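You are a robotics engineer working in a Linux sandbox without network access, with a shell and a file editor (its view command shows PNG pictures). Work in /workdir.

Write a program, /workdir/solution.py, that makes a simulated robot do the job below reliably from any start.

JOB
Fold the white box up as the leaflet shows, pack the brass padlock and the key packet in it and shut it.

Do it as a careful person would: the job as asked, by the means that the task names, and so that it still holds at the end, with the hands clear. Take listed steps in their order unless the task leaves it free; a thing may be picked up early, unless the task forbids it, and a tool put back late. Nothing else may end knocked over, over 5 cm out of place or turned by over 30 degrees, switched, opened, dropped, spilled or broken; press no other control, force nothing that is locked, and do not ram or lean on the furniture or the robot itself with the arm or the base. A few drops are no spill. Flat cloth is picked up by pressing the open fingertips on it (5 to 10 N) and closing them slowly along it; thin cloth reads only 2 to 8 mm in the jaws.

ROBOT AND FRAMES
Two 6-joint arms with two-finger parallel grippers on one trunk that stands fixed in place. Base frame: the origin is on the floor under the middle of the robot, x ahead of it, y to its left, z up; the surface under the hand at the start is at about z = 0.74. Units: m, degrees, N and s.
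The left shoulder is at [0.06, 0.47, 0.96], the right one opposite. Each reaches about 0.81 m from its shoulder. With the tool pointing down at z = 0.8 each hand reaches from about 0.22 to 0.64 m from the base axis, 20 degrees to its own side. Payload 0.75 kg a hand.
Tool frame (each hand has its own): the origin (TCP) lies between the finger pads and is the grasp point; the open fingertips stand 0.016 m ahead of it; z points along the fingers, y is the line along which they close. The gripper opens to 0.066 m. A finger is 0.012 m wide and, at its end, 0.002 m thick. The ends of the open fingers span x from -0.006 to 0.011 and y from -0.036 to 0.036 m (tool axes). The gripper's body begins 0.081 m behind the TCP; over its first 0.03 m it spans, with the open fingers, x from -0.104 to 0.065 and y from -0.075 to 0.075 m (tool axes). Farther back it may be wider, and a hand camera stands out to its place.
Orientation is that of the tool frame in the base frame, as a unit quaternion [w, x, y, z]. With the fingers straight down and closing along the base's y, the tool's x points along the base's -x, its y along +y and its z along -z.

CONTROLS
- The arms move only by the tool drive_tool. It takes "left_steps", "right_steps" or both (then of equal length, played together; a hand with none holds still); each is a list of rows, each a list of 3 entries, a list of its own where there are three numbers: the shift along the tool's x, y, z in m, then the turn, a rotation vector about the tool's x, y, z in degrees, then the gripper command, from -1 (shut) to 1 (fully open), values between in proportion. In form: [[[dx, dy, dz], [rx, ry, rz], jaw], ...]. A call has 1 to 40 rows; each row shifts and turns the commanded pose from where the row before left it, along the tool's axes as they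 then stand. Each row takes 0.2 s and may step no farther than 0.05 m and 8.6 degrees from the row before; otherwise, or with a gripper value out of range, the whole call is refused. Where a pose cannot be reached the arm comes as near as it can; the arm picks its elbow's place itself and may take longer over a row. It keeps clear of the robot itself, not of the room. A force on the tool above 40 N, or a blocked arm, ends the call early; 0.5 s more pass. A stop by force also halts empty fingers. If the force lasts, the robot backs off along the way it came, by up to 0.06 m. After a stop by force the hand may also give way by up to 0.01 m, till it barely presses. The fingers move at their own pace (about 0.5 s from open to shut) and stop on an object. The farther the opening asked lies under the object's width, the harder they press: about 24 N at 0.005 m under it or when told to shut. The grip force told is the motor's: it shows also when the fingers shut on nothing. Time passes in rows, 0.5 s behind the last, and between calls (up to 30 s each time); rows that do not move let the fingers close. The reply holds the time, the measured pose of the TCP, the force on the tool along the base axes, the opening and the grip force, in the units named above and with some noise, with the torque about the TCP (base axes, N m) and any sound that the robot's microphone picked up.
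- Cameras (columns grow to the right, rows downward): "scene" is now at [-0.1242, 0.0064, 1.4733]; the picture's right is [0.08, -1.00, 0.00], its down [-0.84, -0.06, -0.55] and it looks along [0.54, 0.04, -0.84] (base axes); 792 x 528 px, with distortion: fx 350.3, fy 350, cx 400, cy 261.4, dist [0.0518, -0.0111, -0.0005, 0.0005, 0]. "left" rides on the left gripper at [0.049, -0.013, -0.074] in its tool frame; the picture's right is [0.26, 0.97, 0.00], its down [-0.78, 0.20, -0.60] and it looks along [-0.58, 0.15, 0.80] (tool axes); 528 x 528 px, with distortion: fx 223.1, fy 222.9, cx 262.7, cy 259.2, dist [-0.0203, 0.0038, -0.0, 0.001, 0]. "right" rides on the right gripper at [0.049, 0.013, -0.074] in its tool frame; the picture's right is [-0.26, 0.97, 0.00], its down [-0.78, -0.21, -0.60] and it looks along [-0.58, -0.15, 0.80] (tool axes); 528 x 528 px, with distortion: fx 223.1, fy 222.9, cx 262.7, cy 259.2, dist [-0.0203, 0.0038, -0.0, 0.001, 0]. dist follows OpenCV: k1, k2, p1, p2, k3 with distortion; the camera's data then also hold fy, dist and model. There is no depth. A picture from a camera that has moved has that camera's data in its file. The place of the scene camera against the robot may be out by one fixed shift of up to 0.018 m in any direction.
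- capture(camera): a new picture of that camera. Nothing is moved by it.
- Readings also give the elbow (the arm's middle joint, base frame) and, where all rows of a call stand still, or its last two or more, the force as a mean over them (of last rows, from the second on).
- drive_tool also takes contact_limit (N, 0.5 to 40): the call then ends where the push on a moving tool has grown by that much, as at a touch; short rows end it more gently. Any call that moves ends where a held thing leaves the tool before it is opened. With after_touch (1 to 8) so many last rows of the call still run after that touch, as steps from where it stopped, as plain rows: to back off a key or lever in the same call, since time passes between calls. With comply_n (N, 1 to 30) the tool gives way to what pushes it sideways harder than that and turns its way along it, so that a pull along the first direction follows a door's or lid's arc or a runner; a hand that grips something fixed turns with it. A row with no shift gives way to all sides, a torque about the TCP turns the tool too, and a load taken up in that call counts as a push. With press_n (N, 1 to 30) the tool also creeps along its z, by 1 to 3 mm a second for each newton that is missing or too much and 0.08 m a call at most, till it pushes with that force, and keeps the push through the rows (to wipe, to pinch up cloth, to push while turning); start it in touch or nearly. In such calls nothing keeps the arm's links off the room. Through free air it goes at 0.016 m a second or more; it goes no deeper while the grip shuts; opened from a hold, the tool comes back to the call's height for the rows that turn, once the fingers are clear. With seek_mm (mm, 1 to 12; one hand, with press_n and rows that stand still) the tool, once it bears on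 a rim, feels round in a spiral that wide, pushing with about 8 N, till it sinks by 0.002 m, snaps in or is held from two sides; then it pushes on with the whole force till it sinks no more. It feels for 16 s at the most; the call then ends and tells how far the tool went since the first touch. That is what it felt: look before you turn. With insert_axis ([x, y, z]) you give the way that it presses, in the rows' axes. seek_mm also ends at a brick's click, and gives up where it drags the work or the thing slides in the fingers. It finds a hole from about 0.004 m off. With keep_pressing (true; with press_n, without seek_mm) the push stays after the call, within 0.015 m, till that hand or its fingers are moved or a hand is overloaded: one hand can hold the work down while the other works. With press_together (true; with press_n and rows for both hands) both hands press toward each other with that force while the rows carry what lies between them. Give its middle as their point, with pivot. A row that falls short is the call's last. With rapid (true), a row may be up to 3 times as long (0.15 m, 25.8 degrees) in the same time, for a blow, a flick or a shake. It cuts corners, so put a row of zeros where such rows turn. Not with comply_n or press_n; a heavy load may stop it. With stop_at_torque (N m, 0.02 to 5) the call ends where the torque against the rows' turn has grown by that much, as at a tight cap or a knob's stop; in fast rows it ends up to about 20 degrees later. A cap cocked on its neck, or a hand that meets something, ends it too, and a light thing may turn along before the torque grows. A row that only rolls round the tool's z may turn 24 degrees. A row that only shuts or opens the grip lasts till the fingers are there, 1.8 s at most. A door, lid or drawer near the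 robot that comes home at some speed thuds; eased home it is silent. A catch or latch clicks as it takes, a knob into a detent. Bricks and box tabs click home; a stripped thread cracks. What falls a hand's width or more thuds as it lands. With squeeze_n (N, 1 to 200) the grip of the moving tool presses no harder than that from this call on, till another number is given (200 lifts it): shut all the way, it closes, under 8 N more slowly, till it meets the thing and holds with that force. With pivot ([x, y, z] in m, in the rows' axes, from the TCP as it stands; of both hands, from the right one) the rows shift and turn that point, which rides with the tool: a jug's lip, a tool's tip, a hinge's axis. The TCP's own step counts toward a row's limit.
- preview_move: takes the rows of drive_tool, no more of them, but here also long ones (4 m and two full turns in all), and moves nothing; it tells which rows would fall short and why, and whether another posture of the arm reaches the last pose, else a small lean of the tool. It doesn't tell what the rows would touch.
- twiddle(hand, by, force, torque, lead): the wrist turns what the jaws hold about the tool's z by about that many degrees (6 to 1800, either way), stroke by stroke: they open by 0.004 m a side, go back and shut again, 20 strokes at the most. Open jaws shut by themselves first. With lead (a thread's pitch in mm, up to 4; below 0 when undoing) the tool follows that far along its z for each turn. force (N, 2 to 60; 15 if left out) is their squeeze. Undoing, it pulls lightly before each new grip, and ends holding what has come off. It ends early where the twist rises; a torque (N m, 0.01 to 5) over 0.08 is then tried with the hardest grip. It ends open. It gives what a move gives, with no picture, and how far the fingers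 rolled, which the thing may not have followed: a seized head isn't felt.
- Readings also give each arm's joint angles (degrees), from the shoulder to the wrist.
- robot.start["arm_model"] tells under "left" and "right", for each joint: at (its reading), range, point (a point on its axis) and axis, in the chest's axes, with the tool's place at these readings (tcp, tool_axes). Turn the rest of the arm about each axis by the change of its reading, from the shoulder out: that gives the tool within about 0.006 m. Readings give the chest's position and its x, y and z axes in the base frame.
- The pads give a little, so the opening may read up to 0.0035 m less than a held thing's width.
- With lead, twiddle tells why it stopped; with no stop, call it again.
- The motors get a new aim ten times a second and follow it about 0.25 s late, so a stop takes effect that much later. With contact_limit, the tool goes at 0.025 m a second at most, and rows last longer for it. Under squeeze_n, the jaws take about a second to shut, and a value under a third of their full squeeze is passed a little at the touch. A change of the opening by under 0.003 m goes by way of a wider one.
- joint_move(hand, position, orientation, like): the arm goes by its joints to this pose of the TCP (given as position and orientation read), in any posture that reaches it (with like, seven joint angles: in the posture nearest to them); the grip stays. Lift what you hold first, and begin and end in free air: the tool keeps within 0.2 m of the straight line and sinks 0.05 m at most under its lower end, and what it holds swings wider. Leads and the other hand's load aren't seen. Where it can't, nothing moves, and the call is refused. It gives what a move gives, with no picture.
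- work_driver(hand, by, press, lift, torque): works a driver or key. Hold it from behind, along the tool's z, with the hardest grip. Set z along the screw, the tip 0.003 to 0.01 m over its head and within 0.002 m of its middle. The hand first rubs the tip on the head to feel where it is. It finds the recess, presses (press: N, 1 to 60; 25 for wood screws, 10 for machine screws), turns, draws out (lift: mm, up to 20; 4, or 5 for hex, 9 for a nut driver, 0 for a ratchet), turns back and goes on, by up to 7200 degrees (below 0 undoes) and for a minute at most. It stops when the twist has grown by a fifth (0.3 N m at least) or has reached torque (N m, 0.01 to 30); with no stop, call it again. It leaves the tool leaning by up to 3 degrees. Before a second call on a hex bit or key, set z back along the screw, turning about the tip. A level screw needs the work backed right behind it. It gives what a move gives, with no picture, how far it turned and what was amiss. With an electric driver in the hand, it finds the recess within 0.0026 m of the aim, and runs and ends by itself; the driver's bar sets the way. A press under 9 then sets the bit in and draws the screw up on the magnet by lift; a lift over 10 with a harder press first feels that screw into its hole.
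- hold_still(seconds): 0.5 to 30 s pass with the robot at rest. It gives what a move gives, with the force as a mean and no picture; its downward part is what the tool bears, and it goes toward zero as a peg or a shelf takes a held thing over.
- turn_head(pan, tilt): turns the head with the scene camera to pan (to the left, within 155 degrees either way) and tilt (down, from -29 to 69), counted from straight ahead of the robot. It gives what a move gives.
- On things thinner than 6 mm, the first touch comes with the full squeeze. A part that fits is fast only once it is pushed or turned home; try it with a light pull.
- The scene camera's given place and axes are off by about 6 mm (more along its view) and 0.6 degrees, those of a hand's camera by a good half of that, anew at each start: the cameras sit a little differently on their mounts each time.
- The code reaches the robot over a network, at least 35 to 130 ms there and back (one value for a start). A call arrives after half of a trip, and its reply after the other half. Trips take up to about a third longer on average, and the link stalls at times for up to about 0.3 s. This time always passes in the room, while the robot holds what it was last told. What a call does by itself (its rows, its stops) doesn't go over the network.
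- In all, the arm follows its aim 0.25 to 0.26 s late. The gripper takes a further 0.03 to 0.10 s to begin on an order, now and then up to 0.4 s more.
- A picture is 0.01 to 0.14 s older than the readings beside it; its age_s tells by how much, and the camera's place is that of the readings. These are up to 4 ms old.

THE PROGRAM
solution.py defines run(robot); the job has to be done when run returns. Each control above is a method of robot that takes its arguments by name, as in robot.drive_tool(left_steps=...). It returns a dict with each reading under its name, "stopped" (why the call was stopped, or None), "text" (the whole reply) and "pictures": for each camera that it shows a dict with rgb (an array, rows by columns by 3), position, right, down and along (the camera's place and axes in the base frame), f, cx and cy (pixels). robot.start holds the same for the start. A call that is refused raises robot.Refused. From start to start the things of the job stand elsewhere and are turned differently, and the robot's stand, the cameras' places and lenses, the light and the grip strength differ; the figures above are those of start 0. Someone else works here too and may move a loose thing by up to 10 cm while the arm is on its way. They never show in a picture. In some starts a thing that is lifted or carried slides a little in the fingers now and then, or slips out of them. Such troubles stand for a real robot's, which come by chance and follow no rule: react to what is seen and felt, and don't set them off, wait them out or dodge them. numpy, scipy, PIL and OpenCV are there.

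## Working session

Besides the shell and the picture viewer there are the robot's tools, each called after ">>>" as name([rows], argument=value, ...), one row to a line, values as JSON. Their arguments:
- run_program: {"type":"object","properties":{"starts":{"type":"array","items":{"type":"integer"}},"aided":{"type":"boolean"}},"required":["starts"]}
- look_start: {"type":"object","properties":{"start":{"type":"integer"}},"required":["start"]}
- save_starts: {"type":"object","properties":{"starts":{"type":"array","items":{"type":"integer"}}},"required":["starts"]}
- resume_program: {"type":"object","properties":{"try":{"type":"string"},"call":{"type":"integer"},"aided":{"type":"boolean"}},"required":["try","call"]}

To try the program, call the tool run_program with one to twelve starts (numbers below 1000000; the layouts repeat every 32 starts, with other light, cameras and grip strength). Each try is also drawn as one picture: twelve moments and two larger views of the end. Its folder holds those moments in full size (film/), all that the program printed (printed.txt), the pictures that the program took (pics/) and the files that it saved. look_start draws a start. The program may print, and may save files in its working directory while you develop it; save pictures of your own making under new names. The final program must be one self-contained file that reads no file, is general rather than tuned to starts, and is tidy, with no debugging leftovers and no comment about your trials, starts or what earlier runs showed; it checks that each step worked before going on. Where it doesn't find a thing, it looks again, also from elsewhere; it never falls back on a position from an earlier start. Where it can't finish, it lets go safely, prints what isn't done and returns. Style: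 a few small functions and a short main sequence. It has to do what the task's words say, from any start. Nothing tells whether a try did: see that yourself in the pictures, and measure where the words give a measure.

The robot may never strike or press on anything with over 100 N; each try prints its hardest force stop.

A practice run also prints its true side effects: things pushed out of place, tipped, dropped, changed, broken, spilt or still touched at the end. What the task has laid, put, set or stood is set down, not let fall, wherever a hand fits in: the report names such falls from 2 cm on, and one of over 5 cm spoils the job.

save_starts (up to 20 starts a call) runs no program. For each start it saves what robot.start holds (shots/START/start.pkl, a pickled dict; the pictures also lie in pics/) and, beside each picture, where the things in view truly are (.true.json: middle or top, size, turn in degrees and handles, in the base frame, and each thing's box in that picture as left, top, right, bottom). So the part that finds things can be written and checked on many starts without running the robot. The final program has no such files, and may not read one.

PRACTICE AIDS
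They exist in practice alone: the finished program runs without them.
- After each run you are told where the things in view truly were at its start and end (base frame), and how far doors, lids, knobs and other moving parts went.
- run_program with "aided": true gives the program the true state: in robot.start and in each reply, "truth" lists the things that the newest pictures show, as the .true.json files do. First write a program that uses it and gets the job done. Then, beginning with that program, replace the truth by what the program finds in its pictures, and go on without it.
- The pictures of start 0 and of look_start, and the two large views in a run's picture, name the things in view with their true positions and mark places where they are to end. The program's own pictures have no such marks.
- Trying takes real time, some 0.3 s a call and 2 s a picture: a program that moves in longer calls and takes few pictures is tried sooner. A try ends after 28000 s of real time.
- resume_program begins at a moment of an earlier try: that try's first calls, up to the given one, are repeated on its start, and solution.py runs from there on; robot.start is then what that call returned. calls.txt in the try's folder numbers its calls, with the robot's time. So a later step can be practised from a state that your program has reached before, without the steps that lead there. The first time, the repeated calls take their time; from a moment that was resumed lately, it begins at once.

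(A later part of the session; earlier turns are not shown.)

```bash
cd /workdir; ls; ls dev keep; wc -l dev/*.py
```

```text
__pycache__
dev
keep
mk.sh
pics
runs
shots
solution.py
start0
tmp
dev:
all.py
bench.py
box.py
build.py
calib.py
calib_old.py
cam.py
core.py
core5.py
dbg.py
dbg5.py
dbg8.py
e1.py
e10.py
e11.py
e12.py
e13.py
e2.py
e3.py
e4.py
e5.py
e6.py
e7.py
e8.py
e9.py
eyes.py
f1.py
f2.py
f3.py
f4.py
f5.py
f6.py
f7.py
f8.py
f9.py
final.py
g1.py
h1.py
h2.py
h3.py
h4.py
h5.py
h6.py
head.py
i1.py
i2.py
j1.py
job.py
kin.py
lib0.py
lib1.py
lib2.py
mock.py
mont.py
offline.py
ops.py
ops5.py
ops6.py
ops7.py
ops8.py
ops_old.py
state.py
sub.py
sum.sh
tips.py
vis0.py
x1.py

keep:
dev084
dev086
dev093
fallback1.py
     2 dev/all.py
   215 dev/bench.py
   125 dev/box.py
    11 dev/build.py
     1 dev/calib.py
     1 dev/calib_old.py
     8 dev/cam.py
   311 dev/core.py
   270 dev/core5.py
    79 dev/dbg.py
    59 dev/dbg5.py
    82 dev/dbg8.py
    24 dev/e1.py
    13 dev/e10.py
    29 dev/e11.py
    25 dev/e12.py
    30 dev/e13.py
    23 dev/e2.py
    25 dev/e3.py
    18 dev/e4.py
    23 dev/e5.py
    25 dev/e6.py
    28 dev/e7.py
    27 dev/e8.py
    33 dev/e9.py
   224 dev/eyes.py
    16 dev/f1.py
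    24 dev/f2.py
    27 dev/f3.py
    25 dev/f4.py
    29 dev/f5.py
    27 dev/f6.py
    31 dev/f7.py
    33 dev/f8.py
    54 dev/f9.py
    14 dev/final.py
    20 dev/g1.py
    23 dev/h1.py
    36 dev/h2.py
     6 dev/h3.py
    15 dev/h4.py
    13 dev/h5.py
    14 dev/h6.py
     5 dev/head.py
    19 dev/i1.py
    15 dev/i2.py
    12 dev/j1.py
   157 dev/job.py
    27 dev/kin.py
    51 dev/lib0.py
    53 dev/lib1.py
   107 dev/lib2.py
   100 dev/mock.py
    17 dev/mont.py
    21 dev/offline.py
   496 dev/ops.py
   363 dev/ops5.py
   224 dev/ops6.py
   327 dev/ops7.py
   328 dev/ops8.py
   100 dev/ops_old.py
     8 dev/state.py
     2 dev/sub.py
    12 dev/tips.py
    48 dev/vis0.py
     3 dev/x1.py
  4613 total
```

```bash
cd /workdir; cat dev/ops.py
```

```text
# ---------------------------------------------------------------- moving about

def easiest(arm, options, way=lambda option: option, rims=None, others=None, upright=0.3):
    """The option whose way (a list of poses) strains the arm least and, where that is little, leans and turns least."""
    def cost(option):
        poses = way(option)
        return (max(strain(arm, poses[::max(1, len(poses) // 4)] + poses[-1:], rims, others), 0.5)
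                + upright * np.arccos(min(1, -poses[0].R[2, 2])) + np.linalg.norm(turn_between(arm.pose.R, poses[0].R)) / 3000)
    best = min(options, key=cost)
    PLAN.append('%s%.2f' % (arm.name[0], strain(arm, way(best), rims, others)) + ('' if strain.parts.max() < 0.9 else str(strain.parts.round(1))))  #dbg
    return best


def travel(*moves, clear=0.1):
    """Take each (arm, pose) there through free air. A hand that has to turn does so on its own side."""
    plans = {}
    for arm, goal in moves:
        arm.load = np.zeros(3)
        here, there = (pose.shifted(Z * max(0, TABLE + clear - pose.tip[2]), push=(0, 0, 0)) for pose in (arm.pose, goal))
        turns = np.linalg.norm(turn_between(here.R, there.R)) > 30
        away, back = (pose.shifted(turns * (arm.outward * np.clip(0.14 - pose.tip @ arm.outward, 0, 0.1)
                                            + X * (np.clip(pose.tip[0], 0.33, 0.41) - pose.tip[0]))) for pose in (here, there))
        plans[arm] = arm.line([here, away], step=0.035) + arm.swing(back) + arm.line([there], step=0.035)
    drive(plans)
    for arm, _ in moves:
        if arm.adrift or np.linalg.norm(arm.measured().tip - arm.pose.tip) > 0.006:
            log('  rehome', arm.adrift, state(arm))  #dbg
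            arm.home(arm.pose)
    if any(np.linalg.norm(arm.pose.tip - goal.tip) > 0.001 for arm, goal in moves):
        drive({arm: arm.line([goal], step=0.025) for arm, goal in moves})


def regain(arms):
    """After a stop: set down what is held, take the hands out of the work, the one that pins it last, and fix where they are told to be."""
    for arm in arms:
        if arm.grip > 10 and arm.opening > 0.025:
            with contextlib.suppress(Trouble):
                drive({arm: arm.plain([Z * (TABLE + 0.005 - arm.measured().tip[2]) / 10] * 10, 0)}, contact_limit=15)
    for arm in sorted(arms, key=lambda arm: -arm.opening):
        for _ in range(3):
            with contextlib.suppress(Trouble):
                drive({arm: arm.back_off()}, squeeze_n=200)
                break
    for arm in arms:
        with contextlib.suppress(Trouble):
            arm.read(arm.robot.hold_still(seconds=0.5))
            arm.home(arm.measured().but(push=(0, 0, 0), bite=0))


def leaning(lean, toward, jaws):
    """Tool axes with the fingers down, the hand leaning toward a bearing, and the jaws closing along another."""
    return rot(rot(Z, toward) @ Y, lean) @ frame(-Z, rot(Z, jaws) @ X)


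def from_shoulder(arm, place, leans):
    """Tool axes for a hand that leans toward its shoulder, or a little aside of it."""
    to = SHOULDER[arm.name] - place
    return [leaning(lean, toward, toward + jaws) for lean in leans
            for toward in atand(to[1], to[0]) + np.array([-40, -20, 0, 20, 40]) for jaws in (0, 90, 180, 270)]


def drag(arm, box, goal):
    """Press the fingertips on the middle of the blank and draw it toward the goal. It follows most of the way."""
    by = goal.centre - box.centre
    by *= min(1.2, 0.12 / np.linalg.norm(by))
    place = box(0, 50, 3) - by * 0.15
    here, there = easiest(arm, ([Pose(place + by * t, R, 0.03) for t in (0, 1)] for R in from_shoulder(arm, place, (15, 30, 45))), rims=box.rims())
    travel((arm, here.shifted(Z * 0.012)), (arm.other, aside(arm.other)))
    arm.go(here, here.but(push=-7 * Z), there.but(push=2.5 * unit(by) - 7 * Z), there, there.shifted(Z * 0.02), step=0.01)


def wall_grip(box, side, along, flip, lean):
    """A pose with the open jaws round a standing side."""
    out = box.x * side
    return Pose(box(87 * side, along, 28), rot(out, lean) @ frame(-Z, out * flip), 0.046)


def gripped(pose):
    return pose.but(gap=CARD, bite=0.01)


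def slide(arms, box, goal):
    """Take a standing side and slide the box to the goal."""
    ways = [[wall_grip(b, side, along, flip, lean) for b in (box, goal)] for side in box.standing()
            for along in (-30, 0, 30) for flip in (1, -1) for lean in range(-40, 41, 10)]
    rims = np.vstack([box.rims(), goal.rims()])
    arm, (here, there) = min(((arm, easiest(arm, ways, rims=rims)) for arm in arms), key=lambda pair: strain(*pair, rims))
    travel((arm, here), (arm.other, aside(arm.other)))
    arm.go(*[gripped(here)] * 3, gripped(there), step=0.012, turn=3, squeeze_n=200)
    arm.go(there, there, there.shifted(Z * 0.06))


def aside(arm):
    """The hand as it stands, but out of the other's way."""
    return arm.pose.shifted(arm.outward * max(0, 0.27 - arm.pose.tip @ arm.outward))


# ---------------------------------------------------------------- folding

def pinning(arm, places, rims, way):
    """A pose with the shut fingertips on one of these places, clear of the other hand's way."""
    return easiest(arm, (Pose(place, R) for place in places for R in from_shoulder(arm, place, (25, 35, 45))),
                   lambda pose: [pose.but(push=(-8, 0, -22))], rims, way[::3] + way[-1:], 0.1)


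def hold_down(arm, pin, start):
    """One hand pins the card while the other comes to its start."""
    travel((arm, pin.shifted(Z * 0.012)), (arm.other, start))
    arm.go(pin, pin.but(push=-18 * Z), step=0.006)


@contextlib.contextmanager
def held_flat(arm, box, pin, start):
    """The same for a flap that has to lie on the table. A raised lid is pressed flat, which tips the tray, and is let up again after."""
    if not box.raised():
        hold_down(arm, pin, start)
        yield
        return
    arc, waiting = [pin.but(tip=box.swung(pin.tip, a)) for a in np.linspace(0, box.lid_slope() + 12, 6)], arm.other.pose
    travel((arm, arc[-1]))
    arm.go(*arc[::-1], pin.but(push=-18 * Z), step=0.01)
    show('flat', arm)  #dbg
    travel((arm.other, start))
    yield
    travel((arm.other, waiting))
    arm.go(*arc, step=0.01)


def braced(arm, poses, step=0.01, most=22):
    """One hand goes through these poses while the other, which pins the card, leans against its push."""
    plans = {arm: [], arm.other: []}
    down = min(most, 28 - np.linalg.norm(arm.other.force) - arm.other.pose.push[2])
    for pose in poses:
        plans[arm] += arm.line([pose], step)
        pin = arm.other.pose.but(push=[*pose.push[:2] * -0.5, -down])
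        plans[arm.other] += arm.other.line([pin] * (len(plans[arm]) - len(plans[arm.other])))
    drive(plans)


class Across:
    """Poses with the jaws across a crease. Places are in mm and pushes in N, as (outward, upward) from the crease."""

    def __init__(self, place, out, flip, lean):
        self.place, self.out, self.flip, self.plane = place, out, flip, np.column_stack([out, Z])
        self.axis, self.R = np.cross(out, Z), rot(out, lean) @ frame(-Z, -out * flip)

    def __call__(self, tip, roll=-6, push=(0, 0), gap=66):
        """The pose of the outer fingertip."""
        return Pose(self.place + self.plane @ tip * MM, rot(self.axis, roll) @ self.R, gap * MM, -self.flip, 0, self.plane @ push)

    def inner(self, tip, roll=-42, push=(0, 0), gap=0):
        """The pose of the inner fingertip."""
        return self(tip, roll, push, gap).but(finger=self.flip)

    def moved(self, by):
        other = copy.copy(self)
        other.place = self.place + by
        return other

    def tip(self, arm):
        return (arm.measured().tip - self.place) @ self.plane / MM

    def nudge(self, length, force):
        """Down on the table beside a flap, and against its edge."""
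        return [self((length + 10, 14)), self((length + 10, -1.5)), self((length + 9, -1.5), push=(0, -4)),
                self((length, -1.5), push=(-4, -4)), self((length, -1.5), push=(-force, -4))]

    def sweep(self, lengths, width, angles, force=7):
        """The finger's pad lifts a flap by its edge, slips under it and takes it over with its tip.

        Of a double crease the outer one gives way while the pad overhangs, and the inner one after that."""
        poses = []
        for a in angles:
            roll = np.interp(a, (32, 46, 76, 86), (-6, 12, 12, -10)) if len(lengths) > 1 else -6
            slipped, link = np.interp(a, (35, 80), (0, 11)), np.interp(a, (0, 32, 82, 180), (0, 16, 16, 114))
            edge = sum(lengths[:-1]) * heading(link) + lengths[-1] * heading(a) + 1.5 * heading(a - 90)
            bending = width * np.interp(a / len(lengths), (0, 13, 150), (0, 0.95, 1.2)) / (sum(lengths) - slipped)
            push = bending * heading(a + 90) - np.interp(a, (45, 80), (force, 1)) * heading(a)
            poses.append(self(edge - slipped * heading(max(a, 90 + roll)), roll, push))
        return poses


def acrosses(places, out, leans=range(-40, 41, 10)):
    return [Across(place, out, flip, lean) for place in places for flip in (1, -1) for lean in leans]


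def beside(at, pin):
    """The same way across a crease, nearly in line with the pin."""
    return at.moved(at.axis * 0.85 * ((pin - at.place) @ at.axis))


def start_flap(arm, at, lengths, width, first):
    """A slow stroke, aimed at the pin, leaves a flat flap's edge a little off the table, so that the next gets a sure hold."""
    length = sum(lengths)
    for force in (13, 15, 16):
        aimed = beside(at, arm.other.pose.tip)
        braced(arm, aimed.nudge(length, force))
        off = at.out * np.clip(aimed.tip(arm)[0] + 1 - length, -8, 5) * MM
        at, aimed = at.moved(off), aimed.moved(off)
        braced(arm, aimed.sweep(lengths, width, np.arange(2, first + 0.1, len(lengths)), force))
        BRIEF.append('off %.0f 1st(%.0f %s)' % (off @ at.out / MM, np.linalg.norm(aimed.tip(arm)) - length, moved()))  #dbg
        braced(arm, aimed.sweep(lengths, width, [first], 2) + aimed.nudge(length, 0)[:1] + at.nudge(length, width / 18)
               + at.sweep(lengths, width, np.linspace(6, first + 6, 6), width / 18))
        BRIEF.append('2nd(%.0f %s)' % (np.linalg.norm(at.tip(arm)) - length, moved()))  #dbg
        if np.linalg.norm(at.tip(arm)) > length - 9:
            return at
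        braced(arm, at.sweep(lengths, width, [first], 0))
    raise Trouble('a flap would not lift')


def fold_over(arm, at, lengths, width, angles, extra, seconds):
    """Sweep a flap through these angles, press it down with so much extra force, hold it, and ease it back."""
    poses, top = at.sweep(lengths, width, angles), angles[-1]
    braced(arm, poses)
    BRIEF.append('%s %s' % (moved(), at.tip(arm).round()))  #dbg
    for push in np.arange(5, extra + 1, 3):
        if np.linalg.norm(arm.force) < 32 and atand(*at.tip(arm)[::-1]) < top + 2:
            arm.go(poses[-1].but(push=poses[-1].push - Z * push))
    for _ in range(2 * (top > 150)):
        arm.stiffen()
        arm.go(poses[-1])
    arm.robot.hold_still(seconds=seconds)
    arm.load = np.zeros(3)
    BRIEF.append('held %s %s F%s' % (moved(), at.tip(arm).round(), arm.force.round()))  #dbg
    back = [pose.but(push=(0, 0, 0)) for pose in at.sweep(lengths, width, top * np.array([0.92, 0.8, 0.7, 0.58]))]
    braced(arm, back + [back[-1].shifted(at.out * 0.015 + Z * 0.02)], 0.02)


def crease(arm, box, bend, places, out, lengths, width, top, pins, extra=0, seconds=4):
    """While the other hand pins the blank, fold a flap from its present bend up to the top one, from where it springs back."""
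    def way(at):
        down = at.nudge(sum(lengths), 0)[:2]
        return beside(at, pins[0]).nudge(sum(lengths), 0)[:2] + down + at.sweep(lengths, width, np.linspace(20, top, 5))
    first, rims = 12 + 13 * len(lengths), box.swung(box.rims(), -box.lid_slope() * box.raised())
    at = easiest(arm, acrosses(places, out), way, rims, [Pose(pins[0], leaning(40, 90 * arm.other.outward[1], 0))])
    pin = pinning(arm.other, pins, rims, way(at) + [way(at)[-1].shifted(-out * 0.03)])
    with held_flat(arm.other, box, pin, way(at)[0 if bend < 12 else 2]):
        if bend < 12:
            at = start_flap(arm, at, lengths, width, first)
        fold_over(arm, at, lengths, width, np.arange(top, first + 9 if bend < 12 else min(bend, 22) - 12, -8)[::-1], extra, seconds)


def raise_side(arms, box, side):
    """The right hand does this, unless the side's edge points well to the left."""
    arm = arms[int(box.x[1] * side < 0.25)]
    own = np.sign(box.y @ arm.outward)
    crease(arm, box, box.bends['side', side], [box(86.5 * side, y * own, 1.5) for y in (35, 50)], box.x * side, [53], 137, 148,
           [box(-20 * side, -y * own, 3) for y in (15, 25)], 23, 10)


def crease_wing(arm, box, side):
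    crease(arm, box, box.bends['wing', side], [box(82 * side, 224, 1.5)], box.x * side, [44.6], 119, 160,
           [box(-25 * side, y, 3) for y in (178, 184)])


def crease_flap(arm, box, top):
    crease(arm, box, box.bends['flap'], [box(0, 257.5, 1.5)], box.y, [44.1], 155, top, [box(0, y, 3) for y in ((160, 170) if box.raised() else (140, 155))], 0, 1)


def fold_ear(arm, box, side, end):
    """While the other hand holds the side, one finger takes its ear round, and the jaws pinch it."""
    def way(flip, lean):
        R = rot(box.x, -lean * end) @ frame(-Z, -box.x * side * flip)
        return [Pose(box((86.5 - u) * side, (68.3 + v) * end, 36), R, g * MM, flip) for u, v, g in (
            (-36 - 20 * splayed, 30, 0), (-8, 36, 0), (14, 36, 24), (32, 22, 52), (38, 0, 52), (36, -18, 52), (25 + gap / 2, -32, 52), (gap - 1.5, -32, gap))]
    gap, splayed = 17.5 if box.bends['ear', side, end] < 70 else 15, box.bends['ear', side, end] < -28
    grips = [wall_grip(box, side, -12 * end, flip, lean * end * side) for flip in (1, -1) for lean in (25, 30, 35, 40)]
    poses = easiest(arm, (way(flip, lean) for flip in (1, -1) for lean in (20, 25, 30, 35)), others=grips[2:3])
    grip = easiest(arm.other, grips, lambda grip: [grip], others=poses)
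    travel((arm.other, grip), (arm, poses[0]))
    arm.other.go(*[gripped(grip)] * 3, squeeze_n=200)
    arm.go(*poses[1:-1], step=0.012)
    arm.go(poses[-1])
    arm.robot.hold_still(seconds=3)
    show('pinched', arm)  #dbg
    arm.go(*poses[-2:-6:-1], step=0.015)
    arm.other.go(grip, grip)


def sliding(arm, poses):
    """A braced move in which card slides between the jaws, so that it goes on where it is taken for a lost hold."""
    for way in (poses, poses[-1:], poses[-1:]):
        with contextlib.suppress(Slipped):
            return braced(arm, way, 0.01, 16)


def rolling(at, bend):
    """From this bend on, a finger stands the front wall up and lays the inner wall over the ears, between the jaws."""
    if bend < 20:
        poses = [at.inner((128, 14)), at.inner((122, 3)), at.inner((104, 3), push=(-3, 0))]
        poses += [at.inner(far * heading(a), -42, 1.8 * heading(a + 90) - pull * heading(a), gap) for a, far, pull, gap in (
            (15, 102, 3, 0), (30, 98, 2, 0), (50, 94, 1, 0), (70, 91, 0, 0), (88, 89, 0, 20), (106, 88, 0, 44))]
        poses += [at.inner((0, 53) + far * heading(a), roll, 4 * heading(a + 90), gap) for a, far, roll, gap in ((135, 40, -38, 56), (152, 43, -30, 52))]
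    elif bend <= 80:
        poses = [at(far * heading(bend - 14), -45) for far in (80, 42)]
        poses += [at(44 * heading(a), -45, 4 * heading(a + 90)) for a in np.linspace(bend, 88, 4)] + [at((1.5, 45), -32, (-5, -2), 56)]
    else:
        return [at((u, z), 0, gap=gap) for u, z, gap in ((8, 70, 50), (8, 50, 50), (4, 32, 45))]
    return poses + [at((1.5, z), roll, push, gap) for z, roll, push, gap in ((44, -22, (-5, -2), 47), (42, -11, (-4, -3), 43), (39, -3, (-3, -4), 43))]


def tucking(at):
    """The inner fingertip follows the inner wall's end down as the jaws shut; higher up, the pad would catch that edge."""
    return [at((1.5, z), 0, (-3, -push), gap).about(0).but(bite=bite * MM) for z, gap, push, bite in (
        (28, 43, 6, 0), (19, 38, 7, 0), (11, 33, 7, 0), (11, 33, 7, 0), (11, 33, 7, 0), (11, 22, 4, 4), (11, 10, 2, 10))]


def retucking(at, z):
    """Where the tabs jam on the floor, the jaws take the inner wall lower down and the hand helps them with a pull."""
    return [at((1.5, z), 0, push, gap).about(0).but(bite=bite * MM) for push, gap, bite in (
        *[((0, 0), 30, 0)] * 3, ((3, 1), 20, 6), *[((7, 3), 10, 10)] * 4, *[((0, 0), 10, 10)] * 2)]


def on_wall(box):
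    """Poses in which the shut fingertips lie across the front wall's top, at its near end."""
    near = -np.sign(box.x[0])
    return [Pose(box(60 * near, -60, 57), rot(box.x, -back) @ rot(box.y, lean * near) @ frame(-Z, box.x * flip))
            for lean in (25, 30, 35) for back in (5, 15, 25) for flip in (1, -1)]


def seat_tabs(arm, box):
    """The jaws, which squeeze the inner wall against the ears, slide it down while the other hand presses its top: the tabs go home."""
    tight, other = arm.pose.but(push=(0, 0, 0)), arm.other
    box = box.moved([*box.y[:2] * ((arm.measured().tip - box(0, -68)) @ box.y) / MM, 0])
    top = easiest(other, on_wall(box), lambda pose: [pose.but(push=-24 * Z)], others=[tight], upright=0.1)
    travel((other, top.shifted(Z * 0.015)))
    other.go(top, top.but(push=-3 * Z), step=0.006)
    pushes = np.repeat([8, 15, 20, 24], 4)
    with contextlib.suppress(Slipped):
        drive({arm: arm.line([tight.shifted(-Z * 0.003, push=-push * Z) for push in pushes]),
               other: other.line([top.but(push=-push * Z) for push in pushes])})
    show('slid', arm, ['F', 'T', 'I']); show('', other, ['F', 'T', 'I'])  #dbg
    free = tight.but(gap=0.024, bite=0)
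    drive({arm: arm.line([tight] * 2 + [free] * 8), other: other.line([top.but(push=-22 * Z)] * 10)})
    show('pressed', other, ['F', 'T', 'I'])  #dbg
    drive({arm: arm.line([free.shifted(Z * 0.06 + X * 0.025)]), other: other.line([top.but(push=-5 * Z)])})
    other.go(top, top.shifted(Z * 0.03 - X * 0.01))


def roll_front(arm, box):
    """Stand the front wall up and lock it, from wherever it has got to, while the other hand pins the floor."""
    bend, pins = box.bends['front'], [box(0, y, 3) for y in (35, 50)]
    at = easiest(arm, acrosses([box(15 * np.sign(box.x[0]), -71.6, 1.5)], -box.y, (-10, 0, 10)), lambda at: rolling(at, bend) + tucking(at),
                 others=on_wall(box)[-1:])
    poses = rolling(at, bend) + tucking(at)
    if bend < 20:
        crease(arm, box, 0, [box(0, -124.7, 1.5)], -box.y, [6.8, 51.1], 170, 64, pins, 0, 0.5)
        travel((arm, poses[0]))
    else:
        hold_down(arm.other, pinning(arm.other, pins, box.rims(), poses), poses[0])
    show('creased', arm)  #dbg
    braced(arm, poses[:max(1, len(poses) - 11)], 0.01, 16)
    show('over', arm)  #dbg
    for way in (poses[-11:] + poses[-1:] * 4, retucking(at, 8), retucking(at, 6)):
        sliding(arm, way)
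        show('tight', arm, ['F', 'T', 'I'])  #dbg
        if arm.opening < 0.012:
            return seat_tabs(arm, box)
    raise Trouble('the inner wall did not go down')


def raising(at, box):
    """The jaws take the lid by its flap and swing it up, so taut that the back wall's crease is the one to give. Then they ease it back."""
    def on_flap(crease, slope, along=23, off=1.5, push=(0, 0)):
        return at(crease + along * heading(slope) + off * heading(slope - 90), max(slope, 48) - 90, push, 30)
    back, lid, flap = np.cumsum([box.bends[name] for name in ('back', 'lid', 'flap')])
    end, rest = 52.8 * heading(back) + 133.1 * heading(lid), 185.9 * heading(38)
    hold = on_flap(end, max(flap, 48))
    swing = [gripped(on_flap(185.9 * heading(a), max(a + 5, 48), push=heading(a + 90) + 5 * heading(a))) for a in np.linspace(box.lid_slope() + 3, 80, 9)]
    eased = [gripped(on_flap(185.9 * heading(a), a + 12)) for a in (66, 52, 38)]
    return ([on_flap(end, flap, 58, 16), on_flap(end, flap, 28, 8), hold] + [gripped(hold)] * 3 + swing,
            eased + [on_flap(rest, 55, along, 12) for along in (23, 23, 70)])


def raise_lid(arm, box):
    """While the other hand pins the floor, stand the back wall up with the lid."""
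    at = easiest(arm, acrosses([box(0, 71.6, 1.5)], box.y, range(-30, 31, 10)), lambda at: raising(at, box)[0])
    (up, down), rims = raising(at, box), np.vstack([box.rims(), box.bent({'back': 85, 'lid': 5}).rims()])
    hold_down(arm.other, pinning(arm.other, [box(0, y, 3) for y in (0, 10)], rims, up), up[0])
    braced(arm, up[1:6], 0.01, 16)
    show('took', arm)  #dbg
    braced(arm, up[6:], 0.015, 16)
    show('up', arm)  #dbg
    arm.robot.hold_still(seconds=2)
    braced(arm, down, 0.02, 16)


def lifting(at, start):
    """The shut fingers come in under the lid's end, which stands at this angle, and take it up with the back wall."""
    poses = [at.inner(186 * heading(start) + (u, -14)) for u in (50, 0)]
    poses += [at.inner(186 * heading(a) - (4, 14), push=heading(a + 90)) for a in np.linspace(start + 3, 62, 6)]
    return poses + [at.inner(far * heading(a), push=1.4 * heading(a + 90)) for a, far in ((76, 158), (92, 148))]


def closing(at, box):
    """One finger brings the lid over; the other then backs the back wall while the hand rolls the lid down.

    A lid that has been over before stands upright on a leaning back wall, and the open jaws come at both from behind."""
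    if box.lid_slope() < 60:
        poses = lifting(at, box.lid_slope() - 8) + [at.inner((0, 52.8) + far * heading(a), -42, 190 / far * heading(a + 90), gap)
                                                    for a, far, gap in ((110, 75, 20), (127, 60, 55), (138, 55, 66), (146, 54, 66))]
    else:
        poses = [at((u, z), -46, (-push, 0), 64) for u, z, push in ((115, 32, 0), (80, 32, 1), (40, 34, 3), (15, 37, 4), (2, 39, 4))]
    return poses + [at((1.5, 37), roll, push, 64) for roll, push in ((-41, (-2, -2)), (-35, (-4, -8)), (-28, (-4, -11)), (-23, (-2, -5)))]


def pushing(at):
    """The shut fingers hold the front wall down, come in over it against the flap, and follow that down.

    The flap's edge hardly slides on them, so they take it near their tips."""
    return [at.inner((-5, 66), -52), at.inner((-5, 54), -52), at.inner((-5, 54), -52, (0, -16)), at.inner((45, 66), -52)] + [
        at.inner((u, z), -26, (-push, 0)) for u, z, push in ((45, 85, 0), (12, 85, 3), (0, 85, 4), (-11, 84, 4), (-12, 61, 4))]


def shut_lid(arm, box):
    """One hand brings the lid over and backs the box, while the other pushes the flap in behind the front wall."""
    front = arm.other
    *over, backed, lower, tucked, down = easiest(arm, (closing(at, box) for at in acrosses([box(0, 71.6, 1.5)], box.y, (-20, -10, 0, 10))))
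    above, touch, hold, clear, *push = easiest(front, map(pushing, acrosses([box(0, -71.6, 1.5)], -box.y, (-20, -10, 0, 10, 20))), others=[backed, down])
    travel((arm, over[0]), (front, above))
    front.go(touch, hold, step=0.006)
    arm.go(*over[1:], step=0.015, turn=3)
    show('over', arm)  #dbg
    arm.go(backed, turn=3)
    show('backed', arm)  #dbg
    front.go(touch, above, clear, *push[:2], step=0.01)
    drive({arm: arm.line([backed.but(push=backed.push - 2 * box.y)]), front: front.line(push[2:-1], 0.005)})
    show('pushed', front)  #dbg
    drive({arm: arm.line([lower, tucked, tucked], turn=2), front: front.line(push[-1:], 0.0035)})
    for _ in range(3):
        show('tucked', arm)  #dbg
        if arm.measured().tip[2] - tucked.tip[2] > 0.002:
            arm.stiffen(most=8)
            arm.go(tucked, tucked)
    if arm.measured().tip[2] - tucked.tip[2] > 0.007:
        raise Trouble('the flap would not go in')
    front.go(push[-1].shifted(-box.y * 0.024, push=(0, 0, 0)), clear, step=0.008)
    show('away', arm)  #dbg
    arm.load = np.zeros(3)
    arm.go(down, turn=2)
    show('down', arm)  #dbg
    press_lid(front, box, 0)
    arm.go(*(down.shifted(Z * up + box.y * out, push=(0, 0, 0)) for up, out in ((0.01, 0.008), (0.07, 0.02))))


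def press_lid(arm, box, deeper):
    """The shut fingertips press the lid's end down level with the front wall, or so many mm deeper, and let the creases settle."""
    pose = easiest(arm, (at.inner((-24, 55 - deeper), -22) for at in acrosses([box(0, -71.6, 1.5)], -box.y, (-10, 0, 10))), lambda pose: [pose])
    travel((arm, pose.shifted(Z * 0.035)))
    arm.go(pose, *[pose.but(push=-2 * Z)] * 2, step=0.006)
    arm.robot.hold_still(seconds=5)
    show('pressed', arm)  #dbg
    arm.go(pose.shifted(Z * 0.005), pose.shifted(Z * 0.06), step=0.008)


# ---------------------------------------------------------------- carrying

def grasp(place, yaw, lean, tilt):
    """A pose with the open jaws round a thing, closing along a bearing."""
    jaw = rot(Z, yaw) @ X
    return Pose(place + Z * (0.004 + 0.03 * abs(sind(tilt))), rot(np.cross(Z, jaw), tilt) @ rot(jaw, lean) @ frame(-Z, jaw), OPEN)


def plan_carry(arm, place, yaw, goal, goal_yaws, rims):
    """Where to take hold of a thing and where to let go. It is taken squarely where that is in reach."""
    for skews, tilts in (((0,), (0,)), ((-15, 0, 15), (-10, 0, 10))):
        way = easiest(arm, ([grasp(place, yaw + flip + skew, lean, tilt), grasp(goal, goal_yaw, lean, tilt)] for skew in skews for tilt in tilts
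                            for flip in (0, 180) for lean in range(-45, 46, 9) for goal_yaw in goal_yaws), rims=rims)
        if strain(arm, way, rims) < 0.9:
            break
    return way


def rake(arm, place):
    """Draw a thing that is too far for the jaws toward the shoulder, with the fingertips behind it."""
    to = (SHOULDER[arm.name] - place) * (1, 1, 0)
    bearing, pull = atand(to[1], to[0]), min(0.13, np.linalg.norm(to) - 0.57)
    here, there = easiest(arm, ([Pose(place + unit(to) * far + Z * 0.008, leaning(each, bearing, bearing + jaws), 0.024)
                                 for far, each in ((-0.034, lean), (pull, 18))] for lean in (30, 35, 40, 45, 50, 54) for jaws in (90, 270)))
    travel((arm, there.shifted(Z * 0.05)))
    arm.go(here.shifted(Z * 0.04), here, there, there.shifted(Z * 0.03 - unit(to) * 0.008), step=0.012)


def carry(arm, here, there, high):
    """Take hold of a thing, carry it so high over the table, and set it down."""
    def holding(pose):
        return pose.but(gap=0.04, bite=0.04)
    arm.go(here, *[holding(here)] * 3, squeeze_n=200)
    log('  grip', state(arm))  #dbg
    if not 0.027 < arm.opening < 0.05:
        raise Trouble('the jaws did not get the thing')
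    arm.go(*(holding(pose.shifted(Z * high)) for pose in (here, there)), holding(there))
    free = there.but(gap=arm.opening + 0.014)
    arm.go(free, free, free.shifted(Z * 0.07))
```

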